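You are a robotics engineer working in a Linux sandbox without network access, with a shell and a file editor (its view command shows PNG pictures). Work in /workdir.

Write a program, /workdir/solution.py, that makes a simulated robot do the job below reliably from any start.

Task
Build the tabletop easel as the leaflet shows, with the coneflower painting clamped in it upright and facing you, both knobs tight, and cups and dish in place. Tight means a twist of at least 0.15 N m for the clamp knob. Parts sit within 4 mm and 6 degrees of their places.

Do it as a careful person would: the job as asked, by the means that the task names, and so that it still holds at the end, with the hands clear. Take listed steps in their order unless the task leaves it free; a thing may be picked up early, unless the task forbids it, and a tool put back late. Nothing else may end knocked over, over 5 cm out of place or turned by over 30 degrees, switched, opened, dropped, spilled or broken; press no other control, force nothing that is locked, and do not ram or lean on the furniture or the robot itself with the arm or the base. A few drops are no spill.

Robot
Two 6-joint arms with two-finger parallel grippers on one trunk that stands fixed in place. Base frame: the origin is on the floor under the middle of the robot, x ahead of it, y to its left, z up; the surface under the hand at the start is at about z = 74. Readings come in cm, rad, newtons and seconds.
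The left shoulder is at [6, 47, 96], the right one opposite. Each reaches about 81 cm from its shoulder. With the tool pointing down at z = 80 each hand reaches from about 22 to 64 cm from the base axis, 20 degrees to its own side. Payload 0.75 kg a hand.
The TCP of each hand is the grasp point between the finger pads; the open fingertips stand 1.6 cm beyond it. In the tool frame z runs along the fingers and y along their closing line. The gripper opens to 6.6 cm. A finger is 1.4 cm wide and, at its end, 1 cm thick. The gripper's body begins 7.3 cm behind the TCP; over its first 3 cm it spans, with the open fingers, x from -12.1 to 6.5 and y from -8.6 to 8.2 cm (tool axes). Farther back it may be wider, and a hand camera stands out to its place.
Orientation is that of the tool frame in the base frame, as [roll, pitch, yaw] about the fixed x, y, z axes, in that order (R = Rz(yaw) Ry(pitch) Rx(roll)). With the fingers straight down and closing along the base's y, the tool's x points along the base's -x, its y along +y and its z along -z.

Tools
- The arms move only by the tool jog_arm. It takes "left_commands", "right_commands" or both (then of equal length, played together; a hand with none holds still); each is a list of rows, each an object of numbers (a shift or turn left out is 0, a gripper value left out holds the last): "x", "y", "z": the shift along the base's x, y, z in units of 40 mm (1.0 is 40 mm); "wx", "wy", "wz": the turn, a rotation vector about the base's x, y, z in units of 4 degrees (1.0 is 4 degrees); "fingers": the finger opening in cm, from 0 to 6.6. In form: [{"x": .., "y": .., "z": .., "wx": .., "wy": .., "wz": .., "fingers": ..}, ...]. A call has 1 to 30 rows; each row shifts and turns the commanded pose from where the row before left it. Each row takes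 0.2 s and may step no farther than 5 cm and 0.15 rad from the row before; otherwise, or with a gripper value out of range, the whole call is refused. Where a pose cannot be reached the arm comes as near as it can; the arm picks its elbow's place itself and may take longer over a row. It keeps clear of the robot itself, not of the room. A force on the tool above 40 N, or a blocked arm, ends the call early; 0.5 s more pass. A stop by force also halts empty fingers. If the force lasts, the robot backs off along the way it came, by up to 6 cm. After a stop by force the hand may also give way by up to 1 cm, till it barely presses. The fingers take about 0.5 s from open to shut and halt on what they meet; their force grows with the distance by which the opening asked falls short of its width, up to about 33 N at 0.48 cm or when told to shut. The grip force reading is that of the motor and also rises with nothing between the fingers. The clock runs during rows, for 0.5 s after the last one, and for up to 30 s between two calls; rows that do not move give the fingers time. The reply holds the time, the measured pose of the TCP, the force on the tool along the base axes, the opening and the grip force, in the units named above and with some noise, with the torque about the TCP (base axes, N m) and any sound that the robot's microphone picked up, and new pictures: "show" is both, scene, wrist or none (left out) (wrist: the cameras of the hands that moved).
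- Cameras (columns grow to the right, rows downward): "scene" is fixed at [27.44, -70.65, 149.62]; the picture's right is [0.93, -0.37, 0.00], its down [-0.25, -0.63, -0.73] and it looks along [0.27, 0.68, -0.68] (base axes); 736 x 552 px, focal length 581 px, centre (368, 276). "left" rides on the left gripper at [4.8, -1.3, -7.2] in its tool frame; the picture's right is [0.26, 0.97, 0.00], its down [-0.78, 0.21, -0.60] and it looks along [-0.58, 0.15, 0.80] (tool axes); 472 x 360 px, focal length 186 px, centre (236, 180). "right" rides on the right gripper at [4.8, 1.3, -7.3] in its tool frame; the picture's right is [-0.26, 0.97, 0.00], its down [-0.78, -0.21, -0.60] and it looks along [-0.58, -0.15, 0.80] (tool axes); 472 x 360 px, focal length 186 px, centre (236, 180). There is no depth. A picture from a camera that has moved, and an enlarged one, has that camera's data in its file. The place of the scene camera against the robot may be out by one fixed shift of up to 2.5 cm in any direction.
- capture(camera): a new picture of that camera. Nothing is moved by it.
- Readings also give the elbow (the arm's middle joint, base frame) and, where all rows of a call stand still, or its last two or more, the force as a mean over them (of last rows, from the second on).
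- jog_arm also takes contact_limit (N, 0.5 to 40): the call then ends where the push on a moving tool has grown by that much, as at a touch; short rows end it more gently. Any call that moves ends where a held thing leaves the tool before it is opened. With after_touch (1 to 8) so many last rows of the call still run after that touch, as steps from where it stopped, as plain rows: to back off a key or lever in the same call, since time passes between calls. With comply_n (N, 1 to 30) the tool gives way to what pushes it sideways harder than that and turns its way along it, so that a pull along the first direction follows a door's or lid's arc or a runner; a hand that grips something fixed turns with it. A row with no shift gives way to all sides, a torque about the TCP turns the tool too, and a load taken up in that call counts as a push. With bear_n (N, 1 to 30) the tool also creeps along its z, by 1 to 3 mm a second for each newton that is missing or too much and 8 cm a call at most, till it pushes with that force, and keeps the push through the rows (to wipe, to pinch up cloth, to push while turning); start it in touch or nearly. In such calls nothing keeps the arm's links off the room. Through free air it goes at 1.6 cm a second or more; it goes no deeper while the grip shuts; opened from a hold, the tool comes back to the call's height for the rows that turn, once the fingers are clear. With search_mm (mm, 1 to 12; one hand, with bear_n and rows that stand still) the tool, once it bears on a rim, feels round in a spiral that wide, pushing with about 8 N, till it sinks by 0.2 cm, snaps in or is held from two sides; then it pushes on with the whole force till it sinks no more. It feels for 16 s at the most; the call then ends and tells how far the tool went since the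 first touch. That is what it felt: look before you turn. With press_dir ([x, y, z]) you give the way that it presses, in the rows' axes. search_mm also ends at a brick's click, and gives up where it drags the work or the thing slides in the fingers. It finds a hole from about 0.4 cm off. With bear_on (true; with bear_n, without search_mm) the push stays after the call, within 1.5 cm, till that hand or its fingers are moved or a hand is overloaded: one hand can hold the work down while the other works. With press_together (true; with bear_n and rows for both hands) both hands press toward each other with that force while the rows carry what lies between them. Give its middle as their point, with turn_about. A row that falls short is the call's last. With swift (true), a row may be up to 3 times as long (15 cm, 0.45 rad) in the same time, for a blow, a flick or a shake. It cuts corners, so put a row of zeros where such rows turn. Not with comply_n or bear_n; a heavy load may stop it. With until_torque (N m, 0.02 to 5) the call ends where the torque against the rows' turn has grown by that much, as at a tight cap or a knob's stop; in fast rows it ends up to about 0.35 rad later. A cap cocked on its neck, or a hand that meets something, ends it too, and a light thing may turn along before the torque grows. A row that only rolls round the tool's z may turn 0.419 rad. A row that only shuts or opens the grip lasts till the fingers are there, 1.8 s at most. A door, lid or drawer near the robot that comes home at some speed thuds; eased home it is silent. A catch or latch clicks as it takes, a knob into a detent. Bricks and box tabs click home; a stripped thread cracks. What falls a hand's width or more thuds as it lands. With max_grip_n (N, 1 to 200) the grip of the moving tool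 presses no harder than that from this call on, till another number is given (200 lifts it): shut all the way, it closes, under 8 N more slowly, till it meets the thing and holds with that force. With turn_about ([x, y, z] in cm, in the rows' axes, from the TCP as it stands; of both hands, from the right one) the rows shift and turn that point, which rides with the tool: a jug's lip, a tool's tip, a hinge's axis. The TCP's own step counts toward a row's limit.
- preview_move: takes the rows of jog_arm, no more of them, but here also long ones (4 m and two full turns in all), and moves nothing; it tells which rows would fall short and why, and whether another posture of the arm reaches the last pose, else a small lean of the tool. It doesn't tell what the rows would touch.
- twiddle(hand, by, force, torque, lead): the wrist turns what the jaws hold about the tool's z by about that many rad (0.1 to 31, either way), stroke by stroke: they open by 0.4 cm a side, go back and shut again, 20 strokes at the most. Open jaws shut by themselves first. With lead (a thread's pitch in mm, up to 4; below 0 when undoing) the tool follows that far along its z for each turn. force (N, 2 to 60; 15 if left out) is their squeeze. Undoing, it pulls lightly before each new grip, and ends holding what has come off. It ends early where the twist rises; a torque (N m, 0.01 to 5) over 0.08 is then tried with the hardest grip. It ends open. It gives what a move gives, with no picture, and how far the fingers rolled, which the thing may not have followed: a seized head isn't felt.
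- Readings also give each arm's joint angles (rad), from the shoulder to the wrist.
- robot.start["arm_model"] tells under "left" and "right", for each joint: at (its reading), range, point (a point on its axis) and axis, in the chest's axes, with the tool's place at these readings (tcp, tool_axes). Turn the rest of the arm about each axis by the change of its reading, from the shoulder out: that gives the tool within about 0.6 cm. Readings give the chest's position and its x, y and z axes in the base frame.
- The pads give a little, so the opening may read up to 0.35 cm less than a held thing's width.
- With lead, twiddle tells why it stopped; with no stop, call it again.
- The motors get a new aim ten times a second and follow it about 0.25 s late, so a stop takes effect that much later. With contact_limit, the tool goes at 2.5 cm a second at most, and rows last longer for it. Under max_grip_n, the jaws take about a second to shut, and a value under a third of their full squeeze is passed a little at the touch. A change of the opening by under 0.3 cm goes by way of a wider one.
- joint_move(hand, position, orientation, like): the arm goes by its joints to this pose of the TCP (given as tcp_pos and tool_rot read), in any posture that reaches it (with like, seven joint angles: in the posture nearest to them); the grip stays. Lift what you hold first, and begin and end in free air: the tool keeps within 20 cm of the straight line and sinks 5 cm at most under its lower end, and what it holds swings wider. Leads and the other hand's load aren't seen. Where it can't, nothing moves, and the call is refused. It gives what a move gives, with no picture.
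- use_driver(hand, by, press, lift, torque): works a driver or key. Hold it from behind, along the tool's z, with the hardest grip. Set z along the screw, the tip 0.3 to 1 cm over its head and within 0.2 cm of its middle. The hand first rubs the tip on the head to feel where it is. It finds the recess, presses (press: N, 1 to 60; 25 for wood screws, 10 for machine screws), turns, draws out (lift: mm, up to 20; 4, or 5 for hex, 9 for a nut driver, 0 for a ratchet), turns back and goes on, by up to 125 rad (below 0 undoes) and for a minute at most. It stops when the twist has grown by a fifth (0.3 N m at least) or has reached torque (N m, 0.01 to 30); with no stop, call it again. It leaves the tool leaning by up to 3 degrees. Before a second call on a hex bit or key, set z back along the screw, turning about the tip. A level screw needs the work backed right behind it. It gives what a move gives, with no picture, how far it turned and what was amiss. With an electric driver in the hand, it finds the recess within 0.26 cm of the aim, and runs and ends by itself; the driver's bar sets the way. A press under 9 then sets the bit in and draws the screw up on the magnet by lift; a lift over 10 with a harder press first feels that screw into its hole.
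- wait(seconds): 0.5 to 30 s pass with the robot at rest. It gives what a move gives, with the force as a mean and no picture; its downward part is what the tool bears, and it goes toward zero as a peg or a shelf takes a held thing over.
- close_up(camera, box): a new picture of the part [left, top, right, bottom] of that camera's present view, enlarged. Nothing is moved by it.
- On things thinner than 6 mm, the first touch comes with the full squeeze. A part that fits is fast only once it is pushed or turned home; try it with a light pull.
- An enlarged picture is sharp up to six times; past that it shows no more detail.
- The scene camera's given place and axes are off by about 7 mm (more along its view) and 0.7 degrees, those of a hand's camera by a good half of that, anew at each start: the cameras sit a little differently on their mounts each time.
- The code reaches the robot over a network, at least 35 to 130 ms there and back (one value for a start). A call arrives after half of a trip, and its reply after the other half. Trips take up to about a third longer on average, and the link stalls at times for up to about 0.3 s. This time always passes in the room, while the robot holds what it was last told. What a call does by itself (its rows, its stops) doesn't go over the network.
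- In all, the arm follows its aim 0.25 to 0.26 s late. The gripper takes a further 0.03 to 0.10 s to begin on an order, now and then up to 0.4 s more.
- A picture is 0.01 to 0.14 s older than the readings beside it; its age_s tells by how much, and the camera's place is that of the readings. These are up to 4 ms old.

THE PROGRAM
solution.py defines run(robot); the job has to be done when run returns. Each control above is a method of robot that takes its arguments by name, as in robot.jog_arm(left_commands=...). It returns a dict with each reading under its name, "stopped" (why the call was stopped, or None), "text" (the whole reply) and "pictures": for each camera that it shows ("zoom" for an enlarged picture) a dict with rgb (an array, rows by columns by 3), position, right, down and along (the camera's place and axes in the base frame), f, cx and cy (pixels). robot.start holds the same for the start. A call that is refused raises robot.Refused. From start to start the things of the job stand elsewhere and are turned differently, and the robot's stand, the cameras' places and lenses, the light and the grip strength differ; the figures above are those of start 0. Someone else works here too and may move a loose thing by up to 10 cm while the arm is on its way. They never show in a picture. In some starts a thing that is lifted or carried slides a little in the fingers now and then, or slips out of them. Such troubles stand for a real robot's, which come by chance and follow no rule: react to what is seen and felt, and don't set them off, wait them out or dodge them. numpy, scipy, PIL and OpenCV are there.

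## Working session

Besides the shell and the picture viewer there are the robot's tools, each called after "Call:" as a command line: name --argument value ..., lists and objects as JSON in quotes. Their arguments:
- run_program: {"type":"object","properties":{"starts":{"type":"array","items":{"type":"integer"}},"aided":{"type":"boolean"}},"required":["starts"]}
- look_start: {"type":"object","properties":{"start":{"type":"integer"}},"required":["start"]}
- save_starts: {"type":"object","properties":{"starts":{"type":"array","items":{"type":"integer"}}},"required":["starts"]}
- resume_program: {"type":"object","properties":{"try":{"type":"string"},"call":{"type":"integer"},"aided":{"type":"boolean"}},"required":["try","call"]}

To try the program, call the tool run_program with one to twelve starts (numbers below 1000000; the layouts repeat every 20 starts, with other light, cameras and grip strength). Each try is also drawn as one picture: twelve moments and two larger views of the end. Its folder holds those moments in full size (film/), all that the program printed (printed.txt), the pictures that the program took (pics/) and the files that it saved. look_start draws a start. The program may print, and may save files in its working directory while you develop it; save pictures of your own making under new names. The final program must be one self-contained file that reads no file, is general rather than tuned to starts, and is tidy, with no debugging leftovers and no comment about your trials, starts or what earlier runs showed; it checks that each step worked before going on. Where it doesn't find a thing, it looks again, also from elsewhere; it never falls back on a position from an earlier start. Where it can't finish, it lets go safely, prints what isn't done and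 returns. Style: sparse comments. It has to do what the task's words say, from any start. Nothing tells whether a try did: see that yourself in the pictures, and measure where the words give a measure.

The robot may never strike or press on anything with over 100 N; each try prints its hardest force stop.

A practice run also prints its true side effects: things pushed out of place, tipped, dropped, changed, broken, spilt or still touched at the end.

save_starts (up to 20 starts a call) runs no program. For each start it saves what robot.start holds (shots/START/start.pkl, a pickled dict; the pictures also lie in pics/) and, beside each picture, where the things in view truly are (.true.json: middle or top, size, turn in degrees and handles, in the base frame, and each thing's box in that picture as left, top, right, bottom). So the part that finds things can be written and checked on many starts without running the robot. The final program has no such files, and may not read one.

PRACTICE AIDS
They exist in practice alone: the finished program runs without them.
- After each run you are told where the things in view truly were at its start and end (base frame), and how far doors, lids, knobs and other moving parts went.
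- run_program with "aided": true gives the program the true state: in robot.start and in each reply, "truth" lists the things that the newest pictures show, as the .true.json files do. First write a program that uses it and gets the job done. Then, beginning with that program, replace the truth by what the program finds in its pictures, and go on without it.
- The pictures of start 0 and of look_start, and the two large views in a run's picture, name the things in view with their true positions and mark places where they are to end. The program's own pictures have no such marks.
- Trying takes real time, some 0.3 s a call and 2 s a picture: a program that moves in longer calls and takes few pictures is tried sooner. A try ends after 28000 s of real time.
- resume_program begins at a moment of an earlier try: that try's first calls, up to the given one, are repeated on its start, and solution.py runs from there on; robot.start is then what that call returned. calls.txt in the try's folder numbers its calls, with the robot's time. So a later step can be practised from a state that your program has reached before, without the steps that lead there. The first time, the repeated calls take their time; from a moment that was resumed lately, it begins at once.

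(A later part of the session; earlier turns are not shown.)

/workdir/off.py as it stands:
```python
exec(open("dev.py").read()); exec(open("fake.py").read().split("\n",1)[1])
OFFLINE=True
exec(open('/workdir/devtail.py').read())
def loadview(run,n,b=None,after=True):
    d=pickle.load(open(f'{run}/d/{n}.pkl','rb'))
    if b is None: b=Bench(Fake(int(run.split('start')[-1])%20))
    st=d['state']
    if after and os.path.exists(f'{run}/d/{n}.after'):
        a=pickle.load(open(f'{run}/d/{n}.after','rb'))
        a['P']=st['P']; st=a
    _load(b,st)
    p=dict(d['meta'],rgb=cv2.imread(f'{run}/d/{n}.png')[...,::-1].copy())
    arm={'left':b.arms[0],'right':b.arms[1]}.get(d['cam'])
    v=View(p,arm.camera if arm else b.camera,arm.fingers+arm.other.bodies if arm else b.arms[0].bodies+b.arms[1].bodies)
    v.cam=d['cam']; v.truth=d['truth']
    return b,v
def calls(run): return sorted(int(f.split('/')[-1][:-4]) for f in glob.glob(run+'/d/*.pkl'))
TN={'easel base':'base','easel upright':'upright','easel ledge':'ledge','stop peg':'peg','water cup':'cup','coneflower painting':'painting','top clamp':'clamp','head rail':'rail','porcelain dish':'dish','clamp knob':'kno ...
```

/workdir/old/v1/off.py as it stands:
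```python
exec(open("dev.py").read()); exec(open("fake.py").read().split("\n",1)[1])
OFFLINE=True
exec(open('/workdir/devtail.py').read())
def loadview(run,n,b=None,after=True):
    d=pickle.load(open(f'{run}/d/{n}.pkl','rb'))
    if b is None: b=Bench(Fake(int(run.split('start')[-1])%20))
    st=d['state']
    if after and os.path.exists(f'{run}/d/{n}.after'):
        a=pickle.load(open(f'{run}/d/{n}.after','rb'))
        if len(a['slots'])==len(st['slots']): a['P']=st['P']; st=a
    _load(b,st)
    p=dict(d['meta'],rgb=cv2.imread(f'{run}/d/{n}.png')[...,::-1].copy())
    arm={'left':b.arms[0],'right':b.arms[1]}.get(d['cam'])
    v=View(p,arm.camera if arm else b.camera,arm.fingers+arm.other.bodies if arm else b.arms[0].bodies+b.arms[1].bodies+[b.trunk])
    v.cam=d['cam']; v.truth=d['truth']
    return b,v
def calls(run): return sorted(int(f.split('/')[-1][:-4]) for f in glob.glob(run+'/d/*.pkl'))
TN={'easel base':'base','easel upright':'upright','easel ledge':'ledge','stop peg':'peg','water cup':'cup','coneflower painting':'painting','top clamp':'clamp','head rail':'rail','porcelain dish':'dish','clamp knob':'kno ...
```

```bash
cd /workdir && cat src/h_build.py
```

```text
# ---------------------------------------------------------------- the easel

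def corners_first(x, y, lean, inward, last):
    """Tracks on which a foot dips one of its corners into the socket, finds both walls and straightens up."""
    steps = ((-inward, 0.2, 1), (-inward, -0.3, 1), (0.15, -0.4, 1), (0.2, -0.45, 0.65), (0.2, -0.5, 0.3), (0.15, -0.6, 0.05), (0, -last, 0))
    return np.array([[pose(across * way + down * Z) @ turn(np.cross(Z, way), share * lean, way * (x, y, 0))
                      for across, down, share in steps] for way in box(SIDES, SIDES, (0,))])


LEDGE_Z, RAIL_TOP = PEG_HOLE + 0.7, SHOULDER + 1.2
PITCH, SNUG, HOME = 0.1, 0.17, 0.27
TIGHT, PATIENCE = 0.16, 9000
HEIGHTS = {'ledge': LEDGE_Z, 'clamp': LEDGE_Z + 12.6, 'rail': SHOULDER}
ORDER = (('upright', 1), ('upright', -1), ('peg', 1), ('peg', -1), ('ledge', 0), ('painting', 0), ('clamp', 0), ('rail', 0),
         ('knob', 1), ('knob', -1), ('dish', 0), ('cup', 1), ('cup', -1))
EASEL = Shape([box((-9.7, 9.7), (-10.5, 10.5), (0, 6)), apply(FRAME, bar((-2, 1.6), (0, RAIL_TOP + 1.6))),
               apply(FRAME, bar((-3.7, 0), (6, 9.5)))], step=None)


class Builder(Hands):
    def __init__(self, robot):
        super().__init__(robot)
        self.outline, self.setbacks = Body('easel', EASEL, parent=self.base), 0

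    def placed(self, *names):
        return [p for p in self.parts if p.name in names and p.placed]

    def occupant(self, name, side):
        return next((p for p in self.placed(name) if p.side == side), None)

    def post(self, side):
        """The frame of an upright, or of where it is to stand."""
        upright = self.occupant('upright', side)
        return upright.T if upright else self.outline.T @ FRAME @ shift(y=side * SPAN)

    def easel(self):
        left, right = self.post(1), self.post(-1)
        return pose((left + right)[:3, 3] / 2, facing((left + right)[:3, 2], apply(left, Z * SHAFT) - apply(right, Z * SHAFT)))

    def place(self, name, side):
        base, posts, slots = self.base, self.placed('upright'), [(0, s * SPAN, 0) for s in SIDES]
        ledge, rail = self.occupant('ledge', 0), self.occupant('rail', 0)
        if name == 'upright':
            return Place(lambda: self.outline.T @ FRAME @ shift(y=side * SPAN), SOCKET, [base], entries=corners_first(0.69, 0.99, 20, 0.2, 1.2))
        if name == 'peg':
            return Place(lambda: self.post(side) @ shift(-0.69, 0, PEG_HOLE) @ turn(Y, -90), 2, posts + [base], [(0, 0, -2)])
        if name in HEIGHTS:
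            top, above = (STUD, 1.5) if name == 'rail' else (SHOULDER, 3.1)
            return Place(lambda: self.easel() @ shift(z=HEIGHTS[name]), top - HEIGHTS[name], posts, slots, above=above)
        if name == 'painting':
            return Place(lambda: pose(apply(ledge.T if ledge else self.easel() @ shift(z=LEDGE_Z), (-1.05, 0, 1.6)),
                                      (self.easel() @ turn(Y, -5))[:3, :3]), 0.68, self.placed('ledge') + posts, slots, above=1.5)
        if name == 'knob':
            def seat():
                return apply(inv(self.post(side)) @ rail.T, (0, 0, 1.2))[2] if rail else RAIL_TOP
            return Thread(lambda: self.post(side) @ shift(z=seat()), STUD - RAIL_TOP, posts + self.placed('rail'))
        entries = corners_first(2.1, 3.2, 12, 0.3, 0.9) if name == 'dish' else shift(z=np.array([(0.25, -0.8)]))
        return Recess(lambda: self.outline.T @ shift(-6.365, 7.21 * side, PLATE - 0.7), 0.7, [base], entries=entries)

    def choose(self, name, place):
        """The part to use for a place: the one in hand, the one on its way in, or the nearest."""
        for attempt in range(3):
            if attempt:
                self.hunt()
            parts = [p for p in self.parts if p.name == name and not p.placed]
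            if parts:
                return min(parts, key=lambda p: (not p.held, not self.engaged(p, place), abs(p.centre[1] - place.pose()[1, 3])))
        raise Stuck('no %s was found' % name)

    def site_base(self):
        """Turns the base on the board till it faces the robot; once it bears parts, only if it is far off."""
        if self.base.placed and not self.gauge_easel():
            self.base.placed = False
            self.take_stock()
        for _ in range(6):
            if not self.base.found:
                self.hunt()
                continue
            goal, slack = self.board.T @ shift(-5.65, 0, 0), 3 if self.placed('upright') else 1
            degrees = heading(inv(goal) @ self.base.T)
            self.base.placed = self.base.level = abs(degrees) < 4 * slack and apart(goal, self.base.T)[0] < 2 + slack
            if self.base.placed:
                return
            log('SITE',*apart(goal,self.base.T)) #DEV
            self.empty_hands()
            turns = goal @ shift(y=-0.7 * (abs(degrees) > 15)) @ turn(Z, np.linspace(degrees, 0, 2 + int(abs(degrees) / 15)))
            poses = np.concatenate([[self.base.T], turns, [goal]])
            for count in range(len(poses), 2, -2):
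                arm = self.seize(self.base, poses[:count], all_holds('base'))
                if arm:
                    break
            else:
                self.base.placed = self.base.level = abs(degrees) < 25
                if self.base.placed:
                    return
                break
            self.carry(arm, shift(z=0.15) @ poses[1:count], 1)
            arm.target = None
            arm.settle(poses[count - 1] @ inv(self.base.local), 0.2, tries=2)
            self.let_go(arm)
            self.unsettle(self.base, 0.5)
            self.identify(arm, self.base)
            self.take_stock()
        raise Mishap('the base cannot be made to face the robot')

    def free(self, part):
        """Sees to it that the part can be picked up."""
        for attempt in range(16):
            if self.ease(part) < np.inf and attempt > 1:
                self.take_stock()
            if not part.found:
                raise Mishap('the %s has gone' % part.name)
            if self.ease(part) < np.inf:
                return
            if not attempt:
                self.inspect(part)
                continue
            for other in self.parts:
                if other not in (part, self.base) and not other.placed and norm(other.centre - part.centre) < 22:
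                    other.found = False
                    helps = self.ease(part) < np.inf
                    other.found = True
                    if helps and other.name != 'painting' and self.ease(other) < np.inf:
                        log('IN THE WAY',other.name) #DEV
                        self.fetch(other, self.place(other.name, 1), aside=True)
                        break
            else:
                self.shove(part)

    def make_room(self):
        """Sets aside the parts that the easel would stand on or put out of reach."""
        self.site_base()
        for part in sorted(self.parts, key=lambda p: not p.held):
            if not part.placed and part.name not in ('upright', 'painting'):
                self.free(part)
                if (part.held or self.ease(part, more=[self.outline]) > self.ease(part) + 2
                        or self.room_of(part, part.T, [self.outline]) < 0):
                    log('ASIDE',part.name) #DEV
                    self.fetch(part, self.place(part.name, 1), aside=True)

    def touches(self, arm, points, way, scatter, bodies):
        """Poses in which the shut fingertips stand at one of the points, pointing about that way; their costs and joint angles."""
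        ways = unit(RANDOM.normal(size=(900, 3)) * scatter + way)
        R = rot(ways * RANDOM.uniform(-np.pi, np.pi, (900, 1))) @ swing(Z, ways)
        lead = (box((-0.7, 0.7), (-1, 1), (0,)) @ R.swapaxes(1, 2) @ way).max(1)
        T = pose(RANDOM.choice(points, 900) - 1.6 * ways - np.outer(lead, way), R)
        cost, q = arm.reach(T[:, None] @ shift(z=np.array((-6, -3, 0))), 0, bodies, 0.1)
        return T, cost + 0.4 * (1 - ways @ way) / scatter ** 2, np.nan_to_num(q)

    def hold_down(self, arm, others):
        """Presses the base onto the board with the shut fingertips, from where they keep clear of the other bodies."""
        points = apply(self.base.T, box((-6.365,), (-7.21, 0, 7.21), (PLATE + 0.4,)))
        T, cost, q = self.touches(arm, points, -Z, 0.45, self.scenery(None) + others)
        cost += 8 / np.maximum(arm.room(q[:, -1], 0, others), 0.1)
        if cost.min() == np.inf:
            raise Mishap('there is no way to hold the easel down')
        T = T[cost.argmin()]
        self.travel(arm, q[cost.argmin(), 0], 0)
        arm.slide(T)
        arm.settle(T, 0.25, tries=2)
        arm.slide(shift(z=-1.9) @ T, 0.7, pressing=True)
        log('   holding down',arm.name,T[:3,2],arm.T[2,3]-T[2,3],arm.force) #DEV

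    def poke(self, peg, place):
        """Pushes a peg home with the shut fingertips."""
        way, before, out = -place.pose()[:3, 2], place.pose(), self.short(peg, place)
        points = apply(place.pose(out + 1.5 + 0.5), box((-0.4, -0.55, -0.7), (0,), (0,)))
        T, cost, q, arm = min([(*self.touches(arm, points, way, 0.2, self.scenery(peg)), arm) for arm in self.arms],
                              key=lambda option: option[1].min())
        if cost.min() == np.inf:
            raise Mishap('the peg cannot be pushed in')
        self.park(arm.other)
        self.travel(arm, q[cost.argmin(), 0], 3)
        self.sight(peg, place)
        T = place.pose() @ inv(before) @ T[cost.argmin()]
        arm.slide(T @ shift(z=-2), fingers=0)
        arm.slide(T)
        arm.settle(T, 0.15, PAD, tries=3)
        arm.slide(pose(way * (out + 1)) @ T, 0.5, pressing=True)
        log('   POKE',arm.name,'out %.2f'%out,'went %.2f'%((arm.T-T)[:3,3]@way),between(T[:3,2],way),arm.force) #DEV
        arm.draw_back()

    def trace(self, part, place, views):
        """Finds how far along its way into the place a part is; False if it isn't there."""
        before, results = self.belief.save(), []
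        for out in np.arange(0, place.depth + 0.1, 0.4 + place.depth / 12):
            part.local, part.parent, part.found, part.level = inv(self.base.T) @ place.pose(out), self.base, True, False
            self.belief.forget(part, spread((0.07, 0.07, 0.25), 2.5))
            self.fit(views, place.sight + [part], 0.3)
            match = matches(views, part, self.blockers())
            log('    trace',part.name,'%.2f'%out,len(match),'%.2f'%(np.sum(match)/(len(match)+1e-9)),'%.2f'%self.short(part,place)) #DEV
            if len(match) > 20 and match.mean() > 0.52 and self.engaged(part, place):
                results.append((np.sum(match - 0.45), self.belief.save()))
            self.belief.restore(before)
        if results:
            self.belief.restore(max(results, key=first)[1])
        return bool(results)

    def review(self, part, place):
        """Looks from close by at a place in the easel; True if the part is in it or on its way in."""
        points = np.vstack([apply(place.pose(out), part.shape.corners) for out in (0, place.depth)])
        arms = sorted(self.arms, key=lambda arm: (arm.held is not None, -arm.side * apply(inv(self.base.T), points)[:, 1].mean()))
        for arm in arms:
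            if not arm.held:
                self.park(arm.other)
                head = points[(points - points.mean(0)) @ place.pose()[:3, 2] >= 0]
                way = unit(points.mean(0) - arm.shoulder.T[:3, 3])
                self.travel(arm, self.vantage(arm, head, 15 + part.shape.radius + place.depth / 2, way, 45), OPEN)
                self.gauge_easel()
                if self.trace(part, place, self.views([arm], points + RANDOM.normal(size=points.shape) * 0.3)):
                    log('   REVIEW',part.name,offset(inv(place.pose())@part.T)*(1,1,1,57,57,57)) #DEV
                    return True
        return False

    def secure(self, peg, place):
        """Sees to it that a peg is all the way in; False if it can't be made out."""
        for _ in range(4):
            if not self.review(peg, place):
                return False
            if self.short(peg, place) < SNUG:
                break
            self.poke(peg, place)
        return self.short(peg, place) < HOME

    def screw_on(self, arm, knob, place):
        self.line_up(arm, knob, place, shift(z=0.25))
        turns = place.pose(place.depth - 0.5) @ turn(Z, np.arange(0, -61, -10))
        self.carry(arm, turns[0])
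        far = arm.reach(shift(z=0.5) @ turns[None] @ inv(knob.local), arm.width + LOOSE, self.obstacles(arm))[0] < np.inf
        self.carry(arm, turns[1:7 if far else 4], 1.5)
        self.sight(knob, place)
        log('   on stud',offset(inv(place.pose())@knob.T),arm.force) #DEV
        if not self.engaged(knob, place):
            raise Mishap('the knob is not on its stud')

    def stroking(self, knob, place):
        """The arm, joint angles and track in the knob's frame with which the knob is best turned from the side."""
        holds, out = all_holds('knob'), self.short(knob, place)
        holds = holds.only((holds.width > 2) & (holds.G[:, 0, 2, 2] < -0.4))
        options = [(*self.steering(knob, place.pose(out) @ turn(Z, np.linspace(0, -d, 2 + d // 20)), holds), d)
                   for d in (150, 120, 90, 60, 45)]
        cost, arm, G, width, q, degrees = min(options, key=lambda option: option[0] + 400 / option[-1])
        if cost == np.inf:
            raise Mishap('the knob cannot be turned')
        log('   strokes',arm.name,degrees,G[:3,2]) #DEV
        self.park(arm.other)
        self.travel(arm, q, width + WIDER)
        return arm, turn(Z, np.linspace(0, -degrees, 13)) @ G, degrees / 360

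    def stroke(self, arm, track, knob, gripping):
        """Turns the hand along the track and back; returns the twist that it felt at the far end."""
        gap = arm.gap
        arm.slide(track[0])
        arm.settle(track[0], 0.18, PAD, tries=2)
        if gripping:
            arm.grip(0)
        arm.slide(pose(-0.2 * knob.T[:3, 2]) @ track[1:], 3, pressing=True)
        twist, arm.target = arm.twist(knob.T), None
        log('   STROKE',gripping,offset(inv(track[-1])@arm.T)[:3],arm.force,'raw %.2f'%(arm.torque@knob.T[:3,2]),'gap %.2f'%arm.gap,'twist %.2f'%twist) #DEV
        if gripping:
            arm.grip(gap)
        arm.slide(track[::-1] @ shift(z=-1), 3.5)
        return twist

    def turn_down(self, knob, place):
        """Turns the knob by a few turns at most, the other hand holding the easel down; True once it is tight."""
        arm, track, share = self.stroking(knob, place)
        swept = arm.line(place.pose(self.short(knob, place)) @ track)[::8]
        self.hold_down(arm.other, [body for q in swept for body in arm.bodies_at(q)])
        idle, hard, heights = None, 0, []
        while hard < 3 and len(heights) < (6 if heights and heights[-1] < 0.16 else 3):
            for body in [knob, self.base] + self.placed('upright', 'rail'):
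                self.unsettle(body, 0.08)
            self.sight(knob, place)
            heights.append(self.short(knob, place))
            log('   HEIGHT %.3f'%heights[-1],'easel',(inv(self.board.T)@self.base.T)[:2,3],'%.1f'%heading(self.base.T),[(t['yaw'],t['centre'][2]) for t in self.robot.truth or () if t['name']=='clamp knob' and norm(t['centre']-knob.centre)<6]) #DEV
            T = pose(knob.T[:3, 3] - PITCH / 2 * knob.T[:3, 2], place.pose()[:3, :3]) @ track
            if idle is None and heights[-1] < 0.2:
                idle = max(self.stroke(arm, T, knob, False) for _ in range(2))
            for _ in range(int(np.ceil(1 / share))):
                if hard < 3:
                    twist = self.stroke(arm, T, knob, True)
                    hard += idle is not None and twist > idle + TIGHT
        arm.draw_back()
        arm.other.draw_back(5, shift(z=1.5))
        return hard >= 3

    def tighten(self, knob, place):
        """Screws the knob tight, pushing the pegs back in whenever the rocking has made them creep."""
        for _ in range(4):
            tight = self.turn_down(knob, place)
            for peg in self.placed('peg'):
                self.secure(peg, self.place('peg', peg.side))
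            self.site_base()
            if tight:
                return
        raise Mishap('the knob does not get tight')

    def insert(self, part, place):
        """Fetches a part and puts it in its place, or a knob on its stud."""
        self.free(part)
        arm = self.fetch(part, place)
        self.bring(arm, part, place)
        self.check_hold(arm)
        self.watch(arm.other, place)
        self.sight(part, place)
        (self.screw_on if part.name == 'knob' else self.put_in)(arm, part, place)
        return arm

    def fit_part(self, name, side):
        self.site_base()
        place = self.place(name, side)
        part, arm = self.choose(name, place), None
        log('STEP',name,side) #DEV
        try:
            if part.held or not self.engaged(part, place):
                arm = self.insert(part, place)
            elif name not in ('knob', 'peg') and self.short(part, place) > HOME:
                self.square(part, place.pose())
                arm = self.seize(part, place.pose(np.linspace(self.short(part, place), place.last, 5)), all_holds(name))
                if arm and place.last:
                    self.carry(arm, place.pose(place.depth + 0.7))
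                    self.put_in(arm, part, place)
            if arm and type(place) is Place:
                self.press_home(arm, part, place)
                self.carry(arm, place.pose(-0.1))
        except Mishap:
            if part.held and self.engaged(part, place, 1):
                arm = self.holder(part)
                arm.draw_back(0, pose(place.pose()[:3, 2] * (place.depth + 1.5 - self.short(part, place))))
            raise
        if arm:
            self.release(arm, part, place)
        if name == 'knob' and self.engaged(part, place):
            self.tighten(part, place)
        if name == 'peg' and self.short(part, place) > SNUG:
            self.secure(part, place)
        if not self.home(part, place):
            raise Mishap('the %s is not home' % name)
        self.belief.attach(part, self.base)
        part.placed, part.side = True, side
        checkpoint('in_%s%d'%(part.name,self.kit.index(part))) #DEV

    def check_easel(self):
        """Looks at the parts that were put in. Those that are no longer home count as not placed if they can be
        put in anew; the names of the others are returned."""
        parts, doubtful = [self.occupant(*step) for step in ORDER if self.occupant(*step)], []
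        if not parts or not self.base.placed:
            return doubtful
        points = np.vstack([p.corners for p in parts])
        for arm in self.arms:
            way = unit(points.mean(0) - arm.shoulder.T[:3, 3] * (1, 0.4, 1))
            self.travel(arm, self.vantage(arm, points, 26, way), OPEN)
        self.gauge_easel()
        for part in parts:
            views, place = self.views(self.arms, part.corners), self.place(part.name, part.side)
            self.unsettle(part, 0.1)
            self.fit(views, place.sight + [part], 0.55)
            log('   CHECK',part.name,'%.2f'%self.borne_out(views,part),offset(inv(place.pose())@part.T)*(1,1,1,57,57,57)) #DEV
            if self.belied(views, part, 0.45) or not self.home(part, place):
                doubtful.append(part)
        amiss = []
        for part in doubtful:
            place = self.place(part.name, part.side)
            if not ((self.secure if part.name == 'peg' else self.review)(part, place) and self.home(part, place)):
                part.placed = part.name not in ('dish', 'cup', parts[-1].name)
                amiss += [part.name] * part.placed
        return amiss

    def home(self, part, place):
        return self.engaged(part, place) and self.short(part, place) < HOME

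    def empty_hands(self):
        for arm in self.arms:
            if arm.held:
                self.fetch(arm.held, self.place(arm.held.name, 1), aside=True)

    def recover(self):
        """Finds out how things stand after a mishap."""
        for arm in self.arms:
            arm.target = None
            if arm.held is self.base:
                self.let_go(arm)
            if arm.held:
                arm.grip(0)
                if arm.gap < 0.6 * (arm.width - 0.1) - 0.05:
                    self.belief.attach(arm.held, self.base)
                    arm.held.found, arm.held = False, None
            if not arm.held:
                arm.grip(arm.gap + 1)
        lost = []
        for part in self.kit:
            if part.parent is self.base and not part.placed:
                places = [self.place(*step) for step in self.steps_left() if step[0] == part.name and self.base.placed]
                if not (places and norm(part.centre - places[0].pose()[:3, 3]) < 25 and self.review(part, places[0])):
                    self.belief.attach(part, None)
                    part.local, part.found = shift(z=min(BOARD_Z + 3 - part.centre[2], 0)) @ part.T, False
                    lost.append(part)
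        self.take_stock(lost)

    def steps_left(self):
        return [step for step in ORDER if not self.occupant(*step)]

    def persist(self, action, *arguments):
        """Does something, and after a mishap finds out how things stand and tries again."""
        for attempt in range(10):
            try:
                if attempt:
                    self.recover()
                return action(*arguments)
            except (Mishap, self.robot.Refused) as trouble:
                log('MISHAP',str(trouble)[:200]) #DEV
                reason = str(trouble)
            if self.arms[0].time > PATIENCE:
                break
            self.setbacks += 1
        raise Stuck(reason)

    def next_step(self):
        if self.setbacks % 3 == 2:
            self.empty_hands()
            self.check_easel()
            self.setbacks += 1
            self.recover()
        self.fit_part(*self.steps_left()[0])
        self.setbacks = 0

    def build(self):
        """Takes the steps in their order; returns the names of the parts that don't look right in the end."""
        self.persist(self.get_bearings)
        checkpoint('seen') #DEV
        with contextlib.suppress(Stuck):
            self.persist(self.make_room)
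        for _ in range(4):
            self.setbacks = 0
            while self.steps_left():
                self.persist(self.next_step)
            self.persist(self.site_base)
            amiss = self.persist(self.check_easel)
            if not self.steps_left():
                return amiss
            self.persist(self.recover)
        raise Stuck('parts keep coming out of their places')

    def withdraw(self):
        """Sets down what is still held and takes the hands clear."""
        for action in (self.empty_hands, *[functools.partial(self.park, arm) for arm in self.arms]):
            try:
                action()
            except (Mishap, self.robot.Refused) as trouble:
                print('While taking the hands clear:', trouble)
```

```bash
cd /workdir; cat lg2.sh show.py; cat devtail.py; ls runs/028_start1 | head -30; W=190 ./lg2.sh 028_start1 0 30; head -12 runs/028_start1/moves.txt; head -12 runs/028_start1/calls.txt
```

```text
#!/bin/bash
# lg2.sh RUNDIR from to [pattern]: condensed log between call numbers
awk -v a=${2:-0} -v b=${3:-99999} '$1+0>=a && $1+0<=b' /workdir/runs/$1/log.txt | grep -v '|   fit .*[0-9] *[0-9.]*s$\|CHECKPOINT\||     [a-z]* [0-9]\|^  \|^Trace\|^$\|^During' | grep "${4:-.}" | sed 's/  */ /g; s/np.float64//g' | cut -c1-${W:-140}
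exec(open("off.py").read())
# show.py run cols scale calls... : pictures with fitted outlines
run=sorted(glob.glob('runs/'+sys.argv[1]+'*'))[0]; ims=[]
for n in sys.argv[4:]:
    raw=n.endswith('r'); b,v=loadview(run,int(n.rstrip('rb')),after=not n.endswith('b'))
    im=draw(v,[] if raw else b.parts,b.blockers(),gap=4); cv2.putText(im,n,(3,16),0,.6,(0,255,255),2); ims.append(cv2.resize(im,(472,360),interpolation=cv2.INTER_AREA) if float(sys.argv[3])<=1 else im)
cv2.imwrite('v/a.png',mont(ims,int(sys.argv[2]),min(float(sys.argv[3]),1)))


# ======== dev tail
import pickle as _pk, time as _time, glob as _glob, os as _os
_LOG=sys.stdout if globals().get('OFFLINE') else open('log.txt','w',buffering=1); _CALLS=[0,0.0]; _BENCH=[None]; _PIC={}
_MOV=sys.stdout if globals().get('OFFLINE') else open('moves.txt','w',buffering=1)
np.set_printoptions(precision=2,suppress=True,linewidth=200)
LIMIT_=3600; WALL_=6000; MISH_=8; _T0=_time.time(); _MISH=[0]
class _Cap(BaseException): pass
def log(*a): _MISH[0]+=a[0]=='MISHAP'; print('%d %.0f|'%tuple(_CALLS),*a,file=_LOG)
def _state(b):
    allb=list(b.belief.slots)+[b.board]
    def ref(x): return None if x is None else allb.index(x)
    return dict(P=b.belief.P.copy(),
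        bodies=[dict(name=x.name,local=x.local,parent=ref(x.parent),q=getattr(x,'q',None),trim=getattr(x,'trim',None),extra={k:v for k,v in vars(x).items() if isinstance(v,(int,float,str,bool,np.floating,np.bool_,np.integer)) and k!='name'}) for x in allb],
        arms=[dict(aim=a.aim,home=a.home,gap=a.gap,held=ref(a.held),extra={k:v for k,v in vars(a).items() if k in('width','target','closing')}) for a in b.arms],call=_CALLS[0],
        extra={k:v for k,v in vars(b).items() if k in('done','stage')})
def _load(b,s):
    allb=list(b.belief.slots)+[b.board]
    for x,d in zip(allb,s['bodies']):
        x.local=d['local']; x.parent=None if d['parent'] is None else allb[d['parent']]; vars(x).update(d['extra'])
        if d['q'] is not None: x.q=d['q']; x.trim=d['trim']; x.move(np.zeros(12))
    if s['P'] is not None: b.belief.P=s['P'].copy()
    vars(b).update(s.get('extra',{}))
    for a,d in zip(b.arms,s['arms']):
        a.aim=d['aim']; a.home=d['home']; a.held=None if d['held'] is None else allb[d['held']]; vars(a).update(d['extra'])
        T=a.root@joint_frames(a.q)[6]; a.read({a.name+'_tcp_pos':T[:3,3],a.name+'_tool_rot':Rotation.from_matrix(T[:3,:3]).as_euler('xyz'),a.name+'_joint angles':np.insert(a.q*a.signs,2,0),a.name+'_finger_gap':d['gap'],a.name+'_force':[0,0,0],a.name+'_wrist_torque':[0,0,0],'time_s':0})
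    return allb
TN={'easel base':'base','easel upright':'upright','easel ledge':'ledge','stop peg':'peg','water cup':'cup','coneflower painting':'painting','top clamp':'clamp','head rail':'rail','porcelain dish':'dish','clamp knob':'knob'}
def versus(b,truth):
    tb=[t for t in truth if t['name']=='easel board']
    if not tb: return
    W=b.board.T@inv(shift(*tb[0]['centre'][:2],BOARD_Z)@turn(Z,tb[0]['yaw']+90))
    for p in b.kit:
        c=[(norm(apply(W,t['centre'])-p.centre),t) for t in truth if TN.get(t['name'])==p.name]
        if not p.found: log('VS',p.name,'MISSING')
        elif c: e,t=min(c,key=first); log('VS %-8s'%p.name,'err',p.centre-apply(W,t['centre']),'up',p.T[2,:3],'tilt',t['tilt'],'yaw %.0f %.0f'%(heading(p.T),t['yaw']+90),'BAD' if e>.35 else '')
def checkpoint(tag):
    _pk.dump(dict(_state(_BENCH[0]),pictures=_BENCH[0].robot.start['pictures']),open('ck_%s.pkl'%tag,'wb')); log('CHECKPOINT',tag,'cpu %.0f'%_time.process_time())
class _Robot:
    def __init__(s,r): s.r=r; s.start=r.start; s.Refused=r.Refused; s.truth=r.start.get('truth'); s.n=0; _os.makedirs('d',exist_ok=True)
    def __getattr__(s,name):
        def call(**k):
            if _CALLS[1]>LIMIT_ or _time.time()-_T0>WALL_ or _MISH[0]>MISH_: raise _Cap()
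            o=getattr(s.r,name)(**k); _CALLS[0]+=1; _CALLS[1]=o.get('time_s',_CALLS[1]); s.last=o
            if 'left_joint angles' in o and _BENCH[0]:
                print(_CALLS[0],name,*[(a.name[0],(np.delete(o[a.name+'_joint angles'],2)*a.signs).round(2).tolist(),a.aim.round(2).tolist(),o[a.name+'_force'],o[a.name+'_finger_gap']) for a in _BENCH[0].arms if a.name+'_commands' in k],o['text'][:300].split('time_s')[0].replace('\n',' '),file=_MOV)
            if o.get('truth'): s.truth=o['truth']
            if o.get('stopped'): log('STOP',o['stopped'][:200])
            t=o.get('text','')
            for w in ('sound','thud','click','crack'):
                if w in t: log('SOUND',[l for l in t.split('\n') if w in l][0][:150]); break
            for cam,p in (o.get('pictures') or {}).items():
                n=_CALLS[0]; p['call']=n; cv2.imwrite('d/%d.png'%n,np.asarray(p['rgb'])[...,::-1],[cv2.IMWRITE_PNG_COMPRESSION,1])
                st=_state(_BENCH[0]); st['P']=st['P']
                _pk.dump(dict(meta={a:b for a,b in p.items() if a!='rgb'},cam=k.get('camera',cam),state=st,truth=o.get('truth')),open('d/%d.pkl'%n,'wb'))
            return o
        return call
_vi=View.__init__
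def _vinit(s,p,*a,**k): _vi(s,p,*a,**k); s.call=p.get('call',0)
View.__init__=_vinit
_fit=fit
def fit(belief,views,bodies,blockers,least=0.45):
    T0=[b.T for b in bodies]; t=_time.process_time(); r=_fit(belief,views,bodies,blockers,least); b=bodies[-1]
    log('  fit',[v.call for v in views],'+'.join(x.name for x in bodies) if len(bodies)<4 else 'many','%.2f n%d'%r,'moved %.2f %.1f'%apart(T0[-1],b.T),'' if r[0]>=least else 'REJECT','%.2fs'%(_time.process_time()-t))
    if _BENCH[0] is not None and views and not globals().get('OFFLINE'):
        st=_state(_BENCH[0]); st['P']=None
        for v in views: _pk.dump(st,open('d/%d.after'%v.call,'wb'))
    return r
_bi=Bench.__init__
def _binit(s,r): _BENCH[0]=s; _bi(s,r)
Bench.__init__=_binit

def resumed(robot,ck,cls):
    s=_pk.load(open('/workdir/runs/'+ck+'.pkl','rb')); now=robot.start
    robot=_Robot(robot); st=_pk.load(open('/workdir/shots/%d/start.pkl'%(int(ck.split('start')[1].split('/')[0])%20),'rb'))
    robot.start=dict(st,pictures=s.get('pictures',st['pictures'])); b=cls(robot); _load(b,s); _CALLS[0]=s['call']
    if 'left_tcp_pos' in now:
        for a in b.arms: a.read(now)
    return b
def guarded(f):
    import traceback
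    try: f()
    except _Cap: log('CAPPED'); print('CAPPED')
    except Exception: log(traceback.format_exc()); print('EXC',traceback.format_exc()[-300:])
calls.txt
ck_in_ledge5.pkl
ck_in_peg12.pkl
ck_in_peg13.pkl
ck_in_upright1.pkl
ck_in_upright2.pkl
ck_seen.pkl
d
film
film.png
log.txt
moves.txt
pics
printed.txt
solution.py
2 8| STOP stopped in row 16 (left hand): the force on the tool passed its limit at 40 N (the readings are from after the stop); the commanded pose is now the measured one
2 8| MISHAP stopped in row 16 (left hand): the force on the tool passed its limit at 40 N (the readings are from after the stop); the commanded pose is now the measured one
6 13| STOP stopped in row 5 (left hand): the arm was blocked (hand on something outside); the commanded pose is now the measured one
6 13| MISHAP stopped in row 5 (left hand): the arm was blocked (hand on something outside); the commanded pose is now the measured one
1 jog_arm ('l', [-0.06, -0.18, 1.13, 0.01, 1.13, -0.43], [0.7, -0.46, 0.89, 0.0, 0.59, 0.0], [0.6, -0.3, -4.4], 6.58) 
2 jog_arm ('l', [0.5, -0.42, 0.94, -0.01, 0.65, -0.16], [0.7, -0.46, 0.89, 0.0, 0.59, 0.0], [-0.9, 0.4, -0.8], 6.58) 
3 jog_arm ('l', [0.49, -0.42, 0.94, -0.0, 0.66, -0.16], [0.5, -0.42, 0.94, -0.01, 0.65, -0.16], [-0.5, -1.9, -5.7], 6.54) 
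4 jog_arm ('r', [0.91, 0.29, 1.3, 0.0, 1.57, 0.9], [0.91, 0.27, 1.29, -0.0, 1.57, 0.9], [-3.4, -2.8, -2.6], 6.61) 
5 jog_arm ('l', [0.58, -0.44, 0.92, -0.06, 0.64, -0.11], [0.7, -0.46, 0.89, 0.0, 0.59, 0.0], [15.8, -22.2, -18.3], 6.04) 
6 jog_arm ('l', [0.6, -0.44, 0.92, -0.08, 0.61, -0.08], [0.7, -0.46, 0.89, 0.0, 0.59, 0.0], [-2.1, -1.1, -5.1], 6.57) 
7 jog_arm ('l', [0.6, -0.44, 0.92, -0.08, 0.61, -0.08], [0.6, -0.44, 0.91, -0.08, 0.61, -0.08], [1.0, -1.7, 1.7], 6.57) 
8 jog_arm ('r', [0.91, 0.29, 1.3, 0.0, 1.57, 0.9], [0.91, 0.27, 1.29, -0.0, 1.57, 0.9], [-1.7, -2.7, -1.9], 6.61) 
9 jog_arm ('l', [0.62, -0.45, 0.91, -0.05, 0.62, -0.06], [0.7, -0.46, 0.89, 0.0, 0.59, 0.0], [7.7, -11.8, -20.5], 6.17) 
10 jog_arm ('r', [0.03, -1.0, 2.15, -0.02, 1.3, 0.02], [-0.0, -1.01, 2.15, 0.0, 1.29, -0.0], [1.8, 1.6, 5.6], 6.61) 
18 jog_arm ('l', [0.33, -1.05, 2.16, 0.08, 1.3, 0.14], [0.3, -1.01, 2.15, 0.0, 1.3, 0.0], [2.4, -0.6, 5.4], 6.6) 
19 jog_arm ('l', [0.31, -1.01, 2.16, -0.0, 1.3, 0.01], [0.3, -0.99, 2.14, -0.0, 1.29, -0.0], [-2.9, 0.1, -6.6], 6.6) 
1 3.9 s jog_arm
2 7.5 s jog_arm
3 8.4 s jog_arm
4 9.2 s jog_arm
5 11.2 s jog_arm
6 12.6 s jog_arm
7 13.3 s jog_arm
8 14.1 s jog_arm
9 15.8 s jog_arm
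10 19.8 s jog_arm
11 19.9 s close_up
12 20.0 s close_up
```

```bash
cd /workdir && W=170 ./lg2.sh 028_start1 520 1000 | grep -v "^[0-9]* [0-9]*| hold\| EASEL\|sight" | head -120
```

```text
528 794| hover [-0.03 0.08 0.01] [ 8.4 -5.7 -4.2]
533 800| shoved to [ 8.6 36.09 0.25] [-1. 0. 0.]
533 800| SHOVE painting 12.1 left 6.2 [ 8.6 36.09 0.25 8.04 38.63 0.2 ]
548 824| hover [ 0. -0.04 0.04] [10. -5.5 -4.6]
553 830| shoved to [ 8.09 38.51 0.26] [-1. 0. -0.]
560 836| PLAN painting [('12.9', 'l', 'tuple'), ('inf', 'l', 'NoneType'), ('inf', 'r', 'NoneType')]
569 853| touch down [ 0.16 0.06 -0. ] [-14. -0.2 9.9]
571 856| peep slant 32 off [0.35 0.06 0.1 ] [ 0.8 1. -3.3]
573 858| peep slant 29 off [ 0.08 -0.05 -0.16] [13.4 0.5 -8.2]
575 860| peep slant 25 off [-0.06 -0.18 -0.28] [10.7 -0.6 -8.2]
577 862| peep slant 28 off [ 0.05 0.03 -0.44] [14.4 2.2 -8.4]
579 865| peep slant 40 off [ 0.05 0.09 -0.39] [ 3.1 0.5 -6.5]
581 868| peep slant 52 off [-0.01 0.07 -0.45] [ 1.5 -0.5 -5.3]
583 870| peep slant 60 off [0.11 0.07 0.04] [-16. 1.7 1.2]
585 872| peep slant 66 off [0.13 0.04 0.05] [-16.5 4.6 0.8]
587 874| gap 0.00 for 0.40
589 878| MISHAP the painting was not gripped
600 884| STEP painting 0
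604 895| SHOVE painting 11.1 left 6.2 [ 8.13 35.58 0.21 7.77 38.16 0.2 ]
616 914| hover [0.01 0.01 0.12] [ 4.2 -2.5 -3.2]
621 921| shoved to [ 7.86 38.19 0.25] [-1. 0. 0.]
621 921| SHOVE painting 9.8 left 3.6 [ 7.86 38.19 0.25 7.71 39.48 0.2 ]
633 938| hover [0.09 0.04 0.17] [-2.4 0.4 -4.7]
638 943| shoved to [ 7.66 39.41 0.26] [-1. 0. -0.]
645 950| PLAN painting [('12.5', 'l', 'tuple'), ('inf', 'l', 'NoneType'), ('inf', 'r', 'NoneType')]
654 964| touch down [ 0.08 0.04 -0.02] [-16.2 0.3 11. ]
656 967| peep slant 32 off [0.21 0.71 0.03] [ 6.7 3.9 -3.5]
658 969| peep slant 29 off [-0.08 -0.13 -0.11] [11.5 0.8 -7.6]
660 971| peep slant 25 off [-0.11 -0.2 -0.17] [ 7.1 0.2 -6.4]
662 973| peep slant 28 off [-0.02 0.06 -0.38] [14.7 2. -8.8]
664 976| peep slant 40 off [-0.09 -0.02 -0.38] [ 2.1 1.2 -7.3]
666 979| peep slant 52 off [-0.06 0.01 -0.27] [ 3.7 0. -5.1]
668 981| peep slant 60 off [-0.07 -0.09 -0.16] [-12.9 2.2 0.8]
670 983| peep slant 66 off [ 0.02 -0.09 -0.07] [-13.7 3. 1.1]
672 986| gap 0.00 for 0.40
674 989| MISHAP the painting was not gripped
691 1010| CHECK upright 0.86 [ 0.01 0. -0.17 0.02 -0.05 1.41]
694 1010| CHECK upright 0.86 [-0.01 -0.03 -0.17 -0.03 -0.04 1.38]
697 1010| CHECK peg 0.12 [ 0.39 -0.23 -0.14 -1.46 -2.86 0.74]
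700 1010| CHECK peg 0.30 [ 0.11 0.05 -0.08 -1.36 -5.13 1.24]
703 1010| CHECK ledge 0.72 [ 0.08 0.06 0.08 0.07 -4.43 0.1 ]
710 1021| trace peg 0.00 79 0.72 0.23
710 1021| trace peg 0.57 75 0.72 0.31
710 1021| trace peg 1.13 128 0.18 1.25
710 1021| trace peg 1.70 154 0.23 1.73
710 1021| REVIEW peg [ 0. -0.02 0.23 0.25 -2.89 -0.04]
717 1041| POKE right out 0.23 went 0.68 3.2613013212698947 [ -9.1 -13.1 6.9]
725 1054| trace peg 0.00 71 0.70 0.08
725 1054| trace peg 0.57 71 0.71 0.10
725 1054| trace peg 1.13 107 0.30 0.97
725 1054| trace peg 1.70 149 0.28 1.60
725 1054| REVIEW peg [ 0.01 0.03 0.1 -1.33 -2.43 0.05]
736 1063| STEP painting 0
740 1070| SHOVE painting 9.1 left 6.2 [ 7.85 36.12 0.2 7.52 38.69 0.2 ]
752 1092| hover [-0.01 -0.06 0.08] [ 2.4 -1.6 1.9]
757 1098| shoved to [ 7.39 38.88 0.23] [-1. 0. 0.]
764 1104| PLAN painting [('12.6', 'l', 'tuple'), ('inf', 'l', 'NoneType'), ('inf', 'r', 'NoneType')]
774 1119| touch down [ 0.02 -0.01 -0. ] [-16.5 -1.2 9.7]
776 1122| peep slant 32 off [0.04 0.23 0.03] [ 6.1 2.4 -4.1]
778 1124| peep slant 29 off [-0.1 -0.15 -0.15] [ 9.6 -0.8 -7.1]
780 1126| peep slant 25 off [-0.16 -0.21 -0.21] [14.8 1.5 -8.9]
782 1128| peep slant 28 off [-0.1 0.04 -0.38] [13.4 2.4 -8.4]
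784 1131| peep slant 40 off [-0.12 0.09 -0.46] [ 1.7 1.3 -6.2]
786 1134| peep slant 52 off [-0.06 0.03 -0.44] [ 0.8 0. -6.1]
788 1136| peep slant 60 off [-0.1 -0.1 -0.19] [-6.8 0.8 1.1]
790 1138| peep slant 66 off [-0.06 0.02 -0.02] [-14.2 3.8 -0.5]
792 1141| gap 0.00 for 0.40
794 1144| MISHAP the painting was not gripped
805 1151| STEP painting 0
809 1160| SHOVE painting 11.1 left 6.2 [ 7.82 35.68 0.21 7.68 38.28 0.2 ]
821 1180| hover [-0.04 0.11 0.05] [ 0.5 0.8 -3.5]
826 1186| shoved to [ 7.59 38.22 0.23] [-1. 0. 0.]
826 1186| SHOVE painting 9.8 left 3.6 [ 7.59 38.22 0.23 7.51 39.52 0.2 ]
837 1202| hover [-0.02 -0.03 0.1 ] [-2.8 2.2 -5.2]
842 1208| shoved to [ 7.44 39.45 0.22] [-1. 0. -0.]
849 1214| PLAN painting [('13.0', 'l', 'tuple'), ('inf', 'l', 'NoneType'), ('inf', 'r', 'NoneType')]
859 1231| touch down [ 0.2 -0.05 0.01] [-5.8 1. 6.4]
861 1233| peep slant 32 off [0.37 0.97 0.02] [12. 5.2 -5.2]
863 1235| peep slant 29 off [ 0.08 -0.1 -0.05] [-1.7 -1.3 -3.8]
865 1237| peep slant 25 off [ 0.13 -0.08 -0.09] [ 2.1 0.1 -6.3]
867 1240| peep slant 28 off [ 0.01 0.08 -0.31] [14.2 2.7 -7.3]
869 1242| peep slant 40 off [ 0.19 0.04 -0.23] [ 7.4 0.4 -5.8]
871 1245| peep slant 52 off [ 0.08 0.08 -0.33] [ 4.6 -0.4 -5.7]
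873 1248| peep slant 60 off [ 0.08 0.06 -0.28] [ 0.1 1.1 -5.5]
875 1250| peep slant 66 off [0.11 0.08 0. ] [-15.5 1.6 1.1]
877 1252| gap 0.01 for 0.40
879 1255| MISHAP the painting was not gripped
896 1278| CHECK upright 0.88 [ 0.01 0.01 -0.14 -0.02 -0.14 1.41]
899 1278| CHECK upright 0.90 [-0.01 -0.02 -0.17 -0.02 -0.11 0.95]
902 1278| CHECK peg 0.73 [ 0.03 0.09 0.11 -3.45 -3.32 0.97]
905 1278| CHECK peg 0.53 [ 0.06 0.02 -0.06 -2.45 -6.75 -0.45]
908 1278| CHECK ledge 0.67 [ 0.09 0.03 0.12 -0.1 -4.62 0.05]
920 1294| STEP painting 0
924 1302| SHOVE painting 10.5 left 6.2 [ 7.47 36.54 0.2 7.39 39.14 0.2 ]
936 1326| hover [-0.02 -0.15 0.16] [ 2.4 -1.5 -4.3]
941 1331| shoved to [ 7.43 39.05 0.22] [-1. 0. 0.]
948 1338| PLAN painting [('12.8', 'l', 'tuple'), ('inf', 'l', 'NoneType'), ('inf', 'r', 'NoneType')]
957 1354| touch down [ 0.06 0.03 -0.02] [-14.7 -0.6 9.1]
959 1356| peep slant 32 off [0.32 0.86 0.02] [15.3 5.4 -5.4]
961 1358| peep slant 29 off [ 0.1 -0.16 0.04] [ 0.7 -0.5 -5.3]
963 1360| peep slant 25 off [ 0.07 -0.13 -0.04] [-2.1 -1.2 -4.2]
965 1362| peep slant 28 off [-0.02 -0.06 -0.4 ] [15.2 2.7 -8.3]
967 1365| peep slant 40 off [-0.03 0.02 -0.41] [14.7 1.4 -6.6]
969 1368| peep slant 52 off [ 0.02 0.02 -0.43] [ 4.1 0.6 -5.7]
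971 1371| peep slant 60 off [ 0.01 -0.11 -0.44] [ 0.3 -0.2 -6.2]
973 1373| peep slant 66 off [ 0.11 0.02 -0.13] [-15.4 3.8 1.4]
975 1375| gap 0.02 for 0.40
977 1378| MISHAP the painting was not gripped
977 1378| CAPPED
```

```bash
cd /workdir && W=170 ./lg2.sh 028_start1 480 530 | grep -v "^[0-9]* [0-9]*| hold\| EASEL\|sight" | head -20; python show.py 028_start1 4 1 567 571r 573r 575r 577r 579r 581r 583r 585r 656r 658r 662r
```

```text
480 692| SHOVE painting 24.2 left 6.2 [10.59 29.01 0.35 9.79 31.49 0.2 ]
492 722| hover [-0.01 0. 0.01] [-2.9 2.8 2.5]
497 728| shoved to [ 9.82 31.25 0.28] [-1. 0. -0.]
497 728| SHOVE painting 21.0 left 6.2 [ 9.82 31.25 0.28 9.11 33.76 0.2 ]
510 759| hover [-0.04 0.01 0. ] [-3.2 3.4 2.9]
515 765| shoved to [ 9.22 33.44 0.27] [-1. 0. -0.]
515 765| SHOVE painting 16.5 left 6.2 [ 9.22 33.44 0.27 8.62 35.97 0.2 ]
528 794| hover [-0.03 0.08 0.01] [ 8.4 -5.7 -4.2]
```

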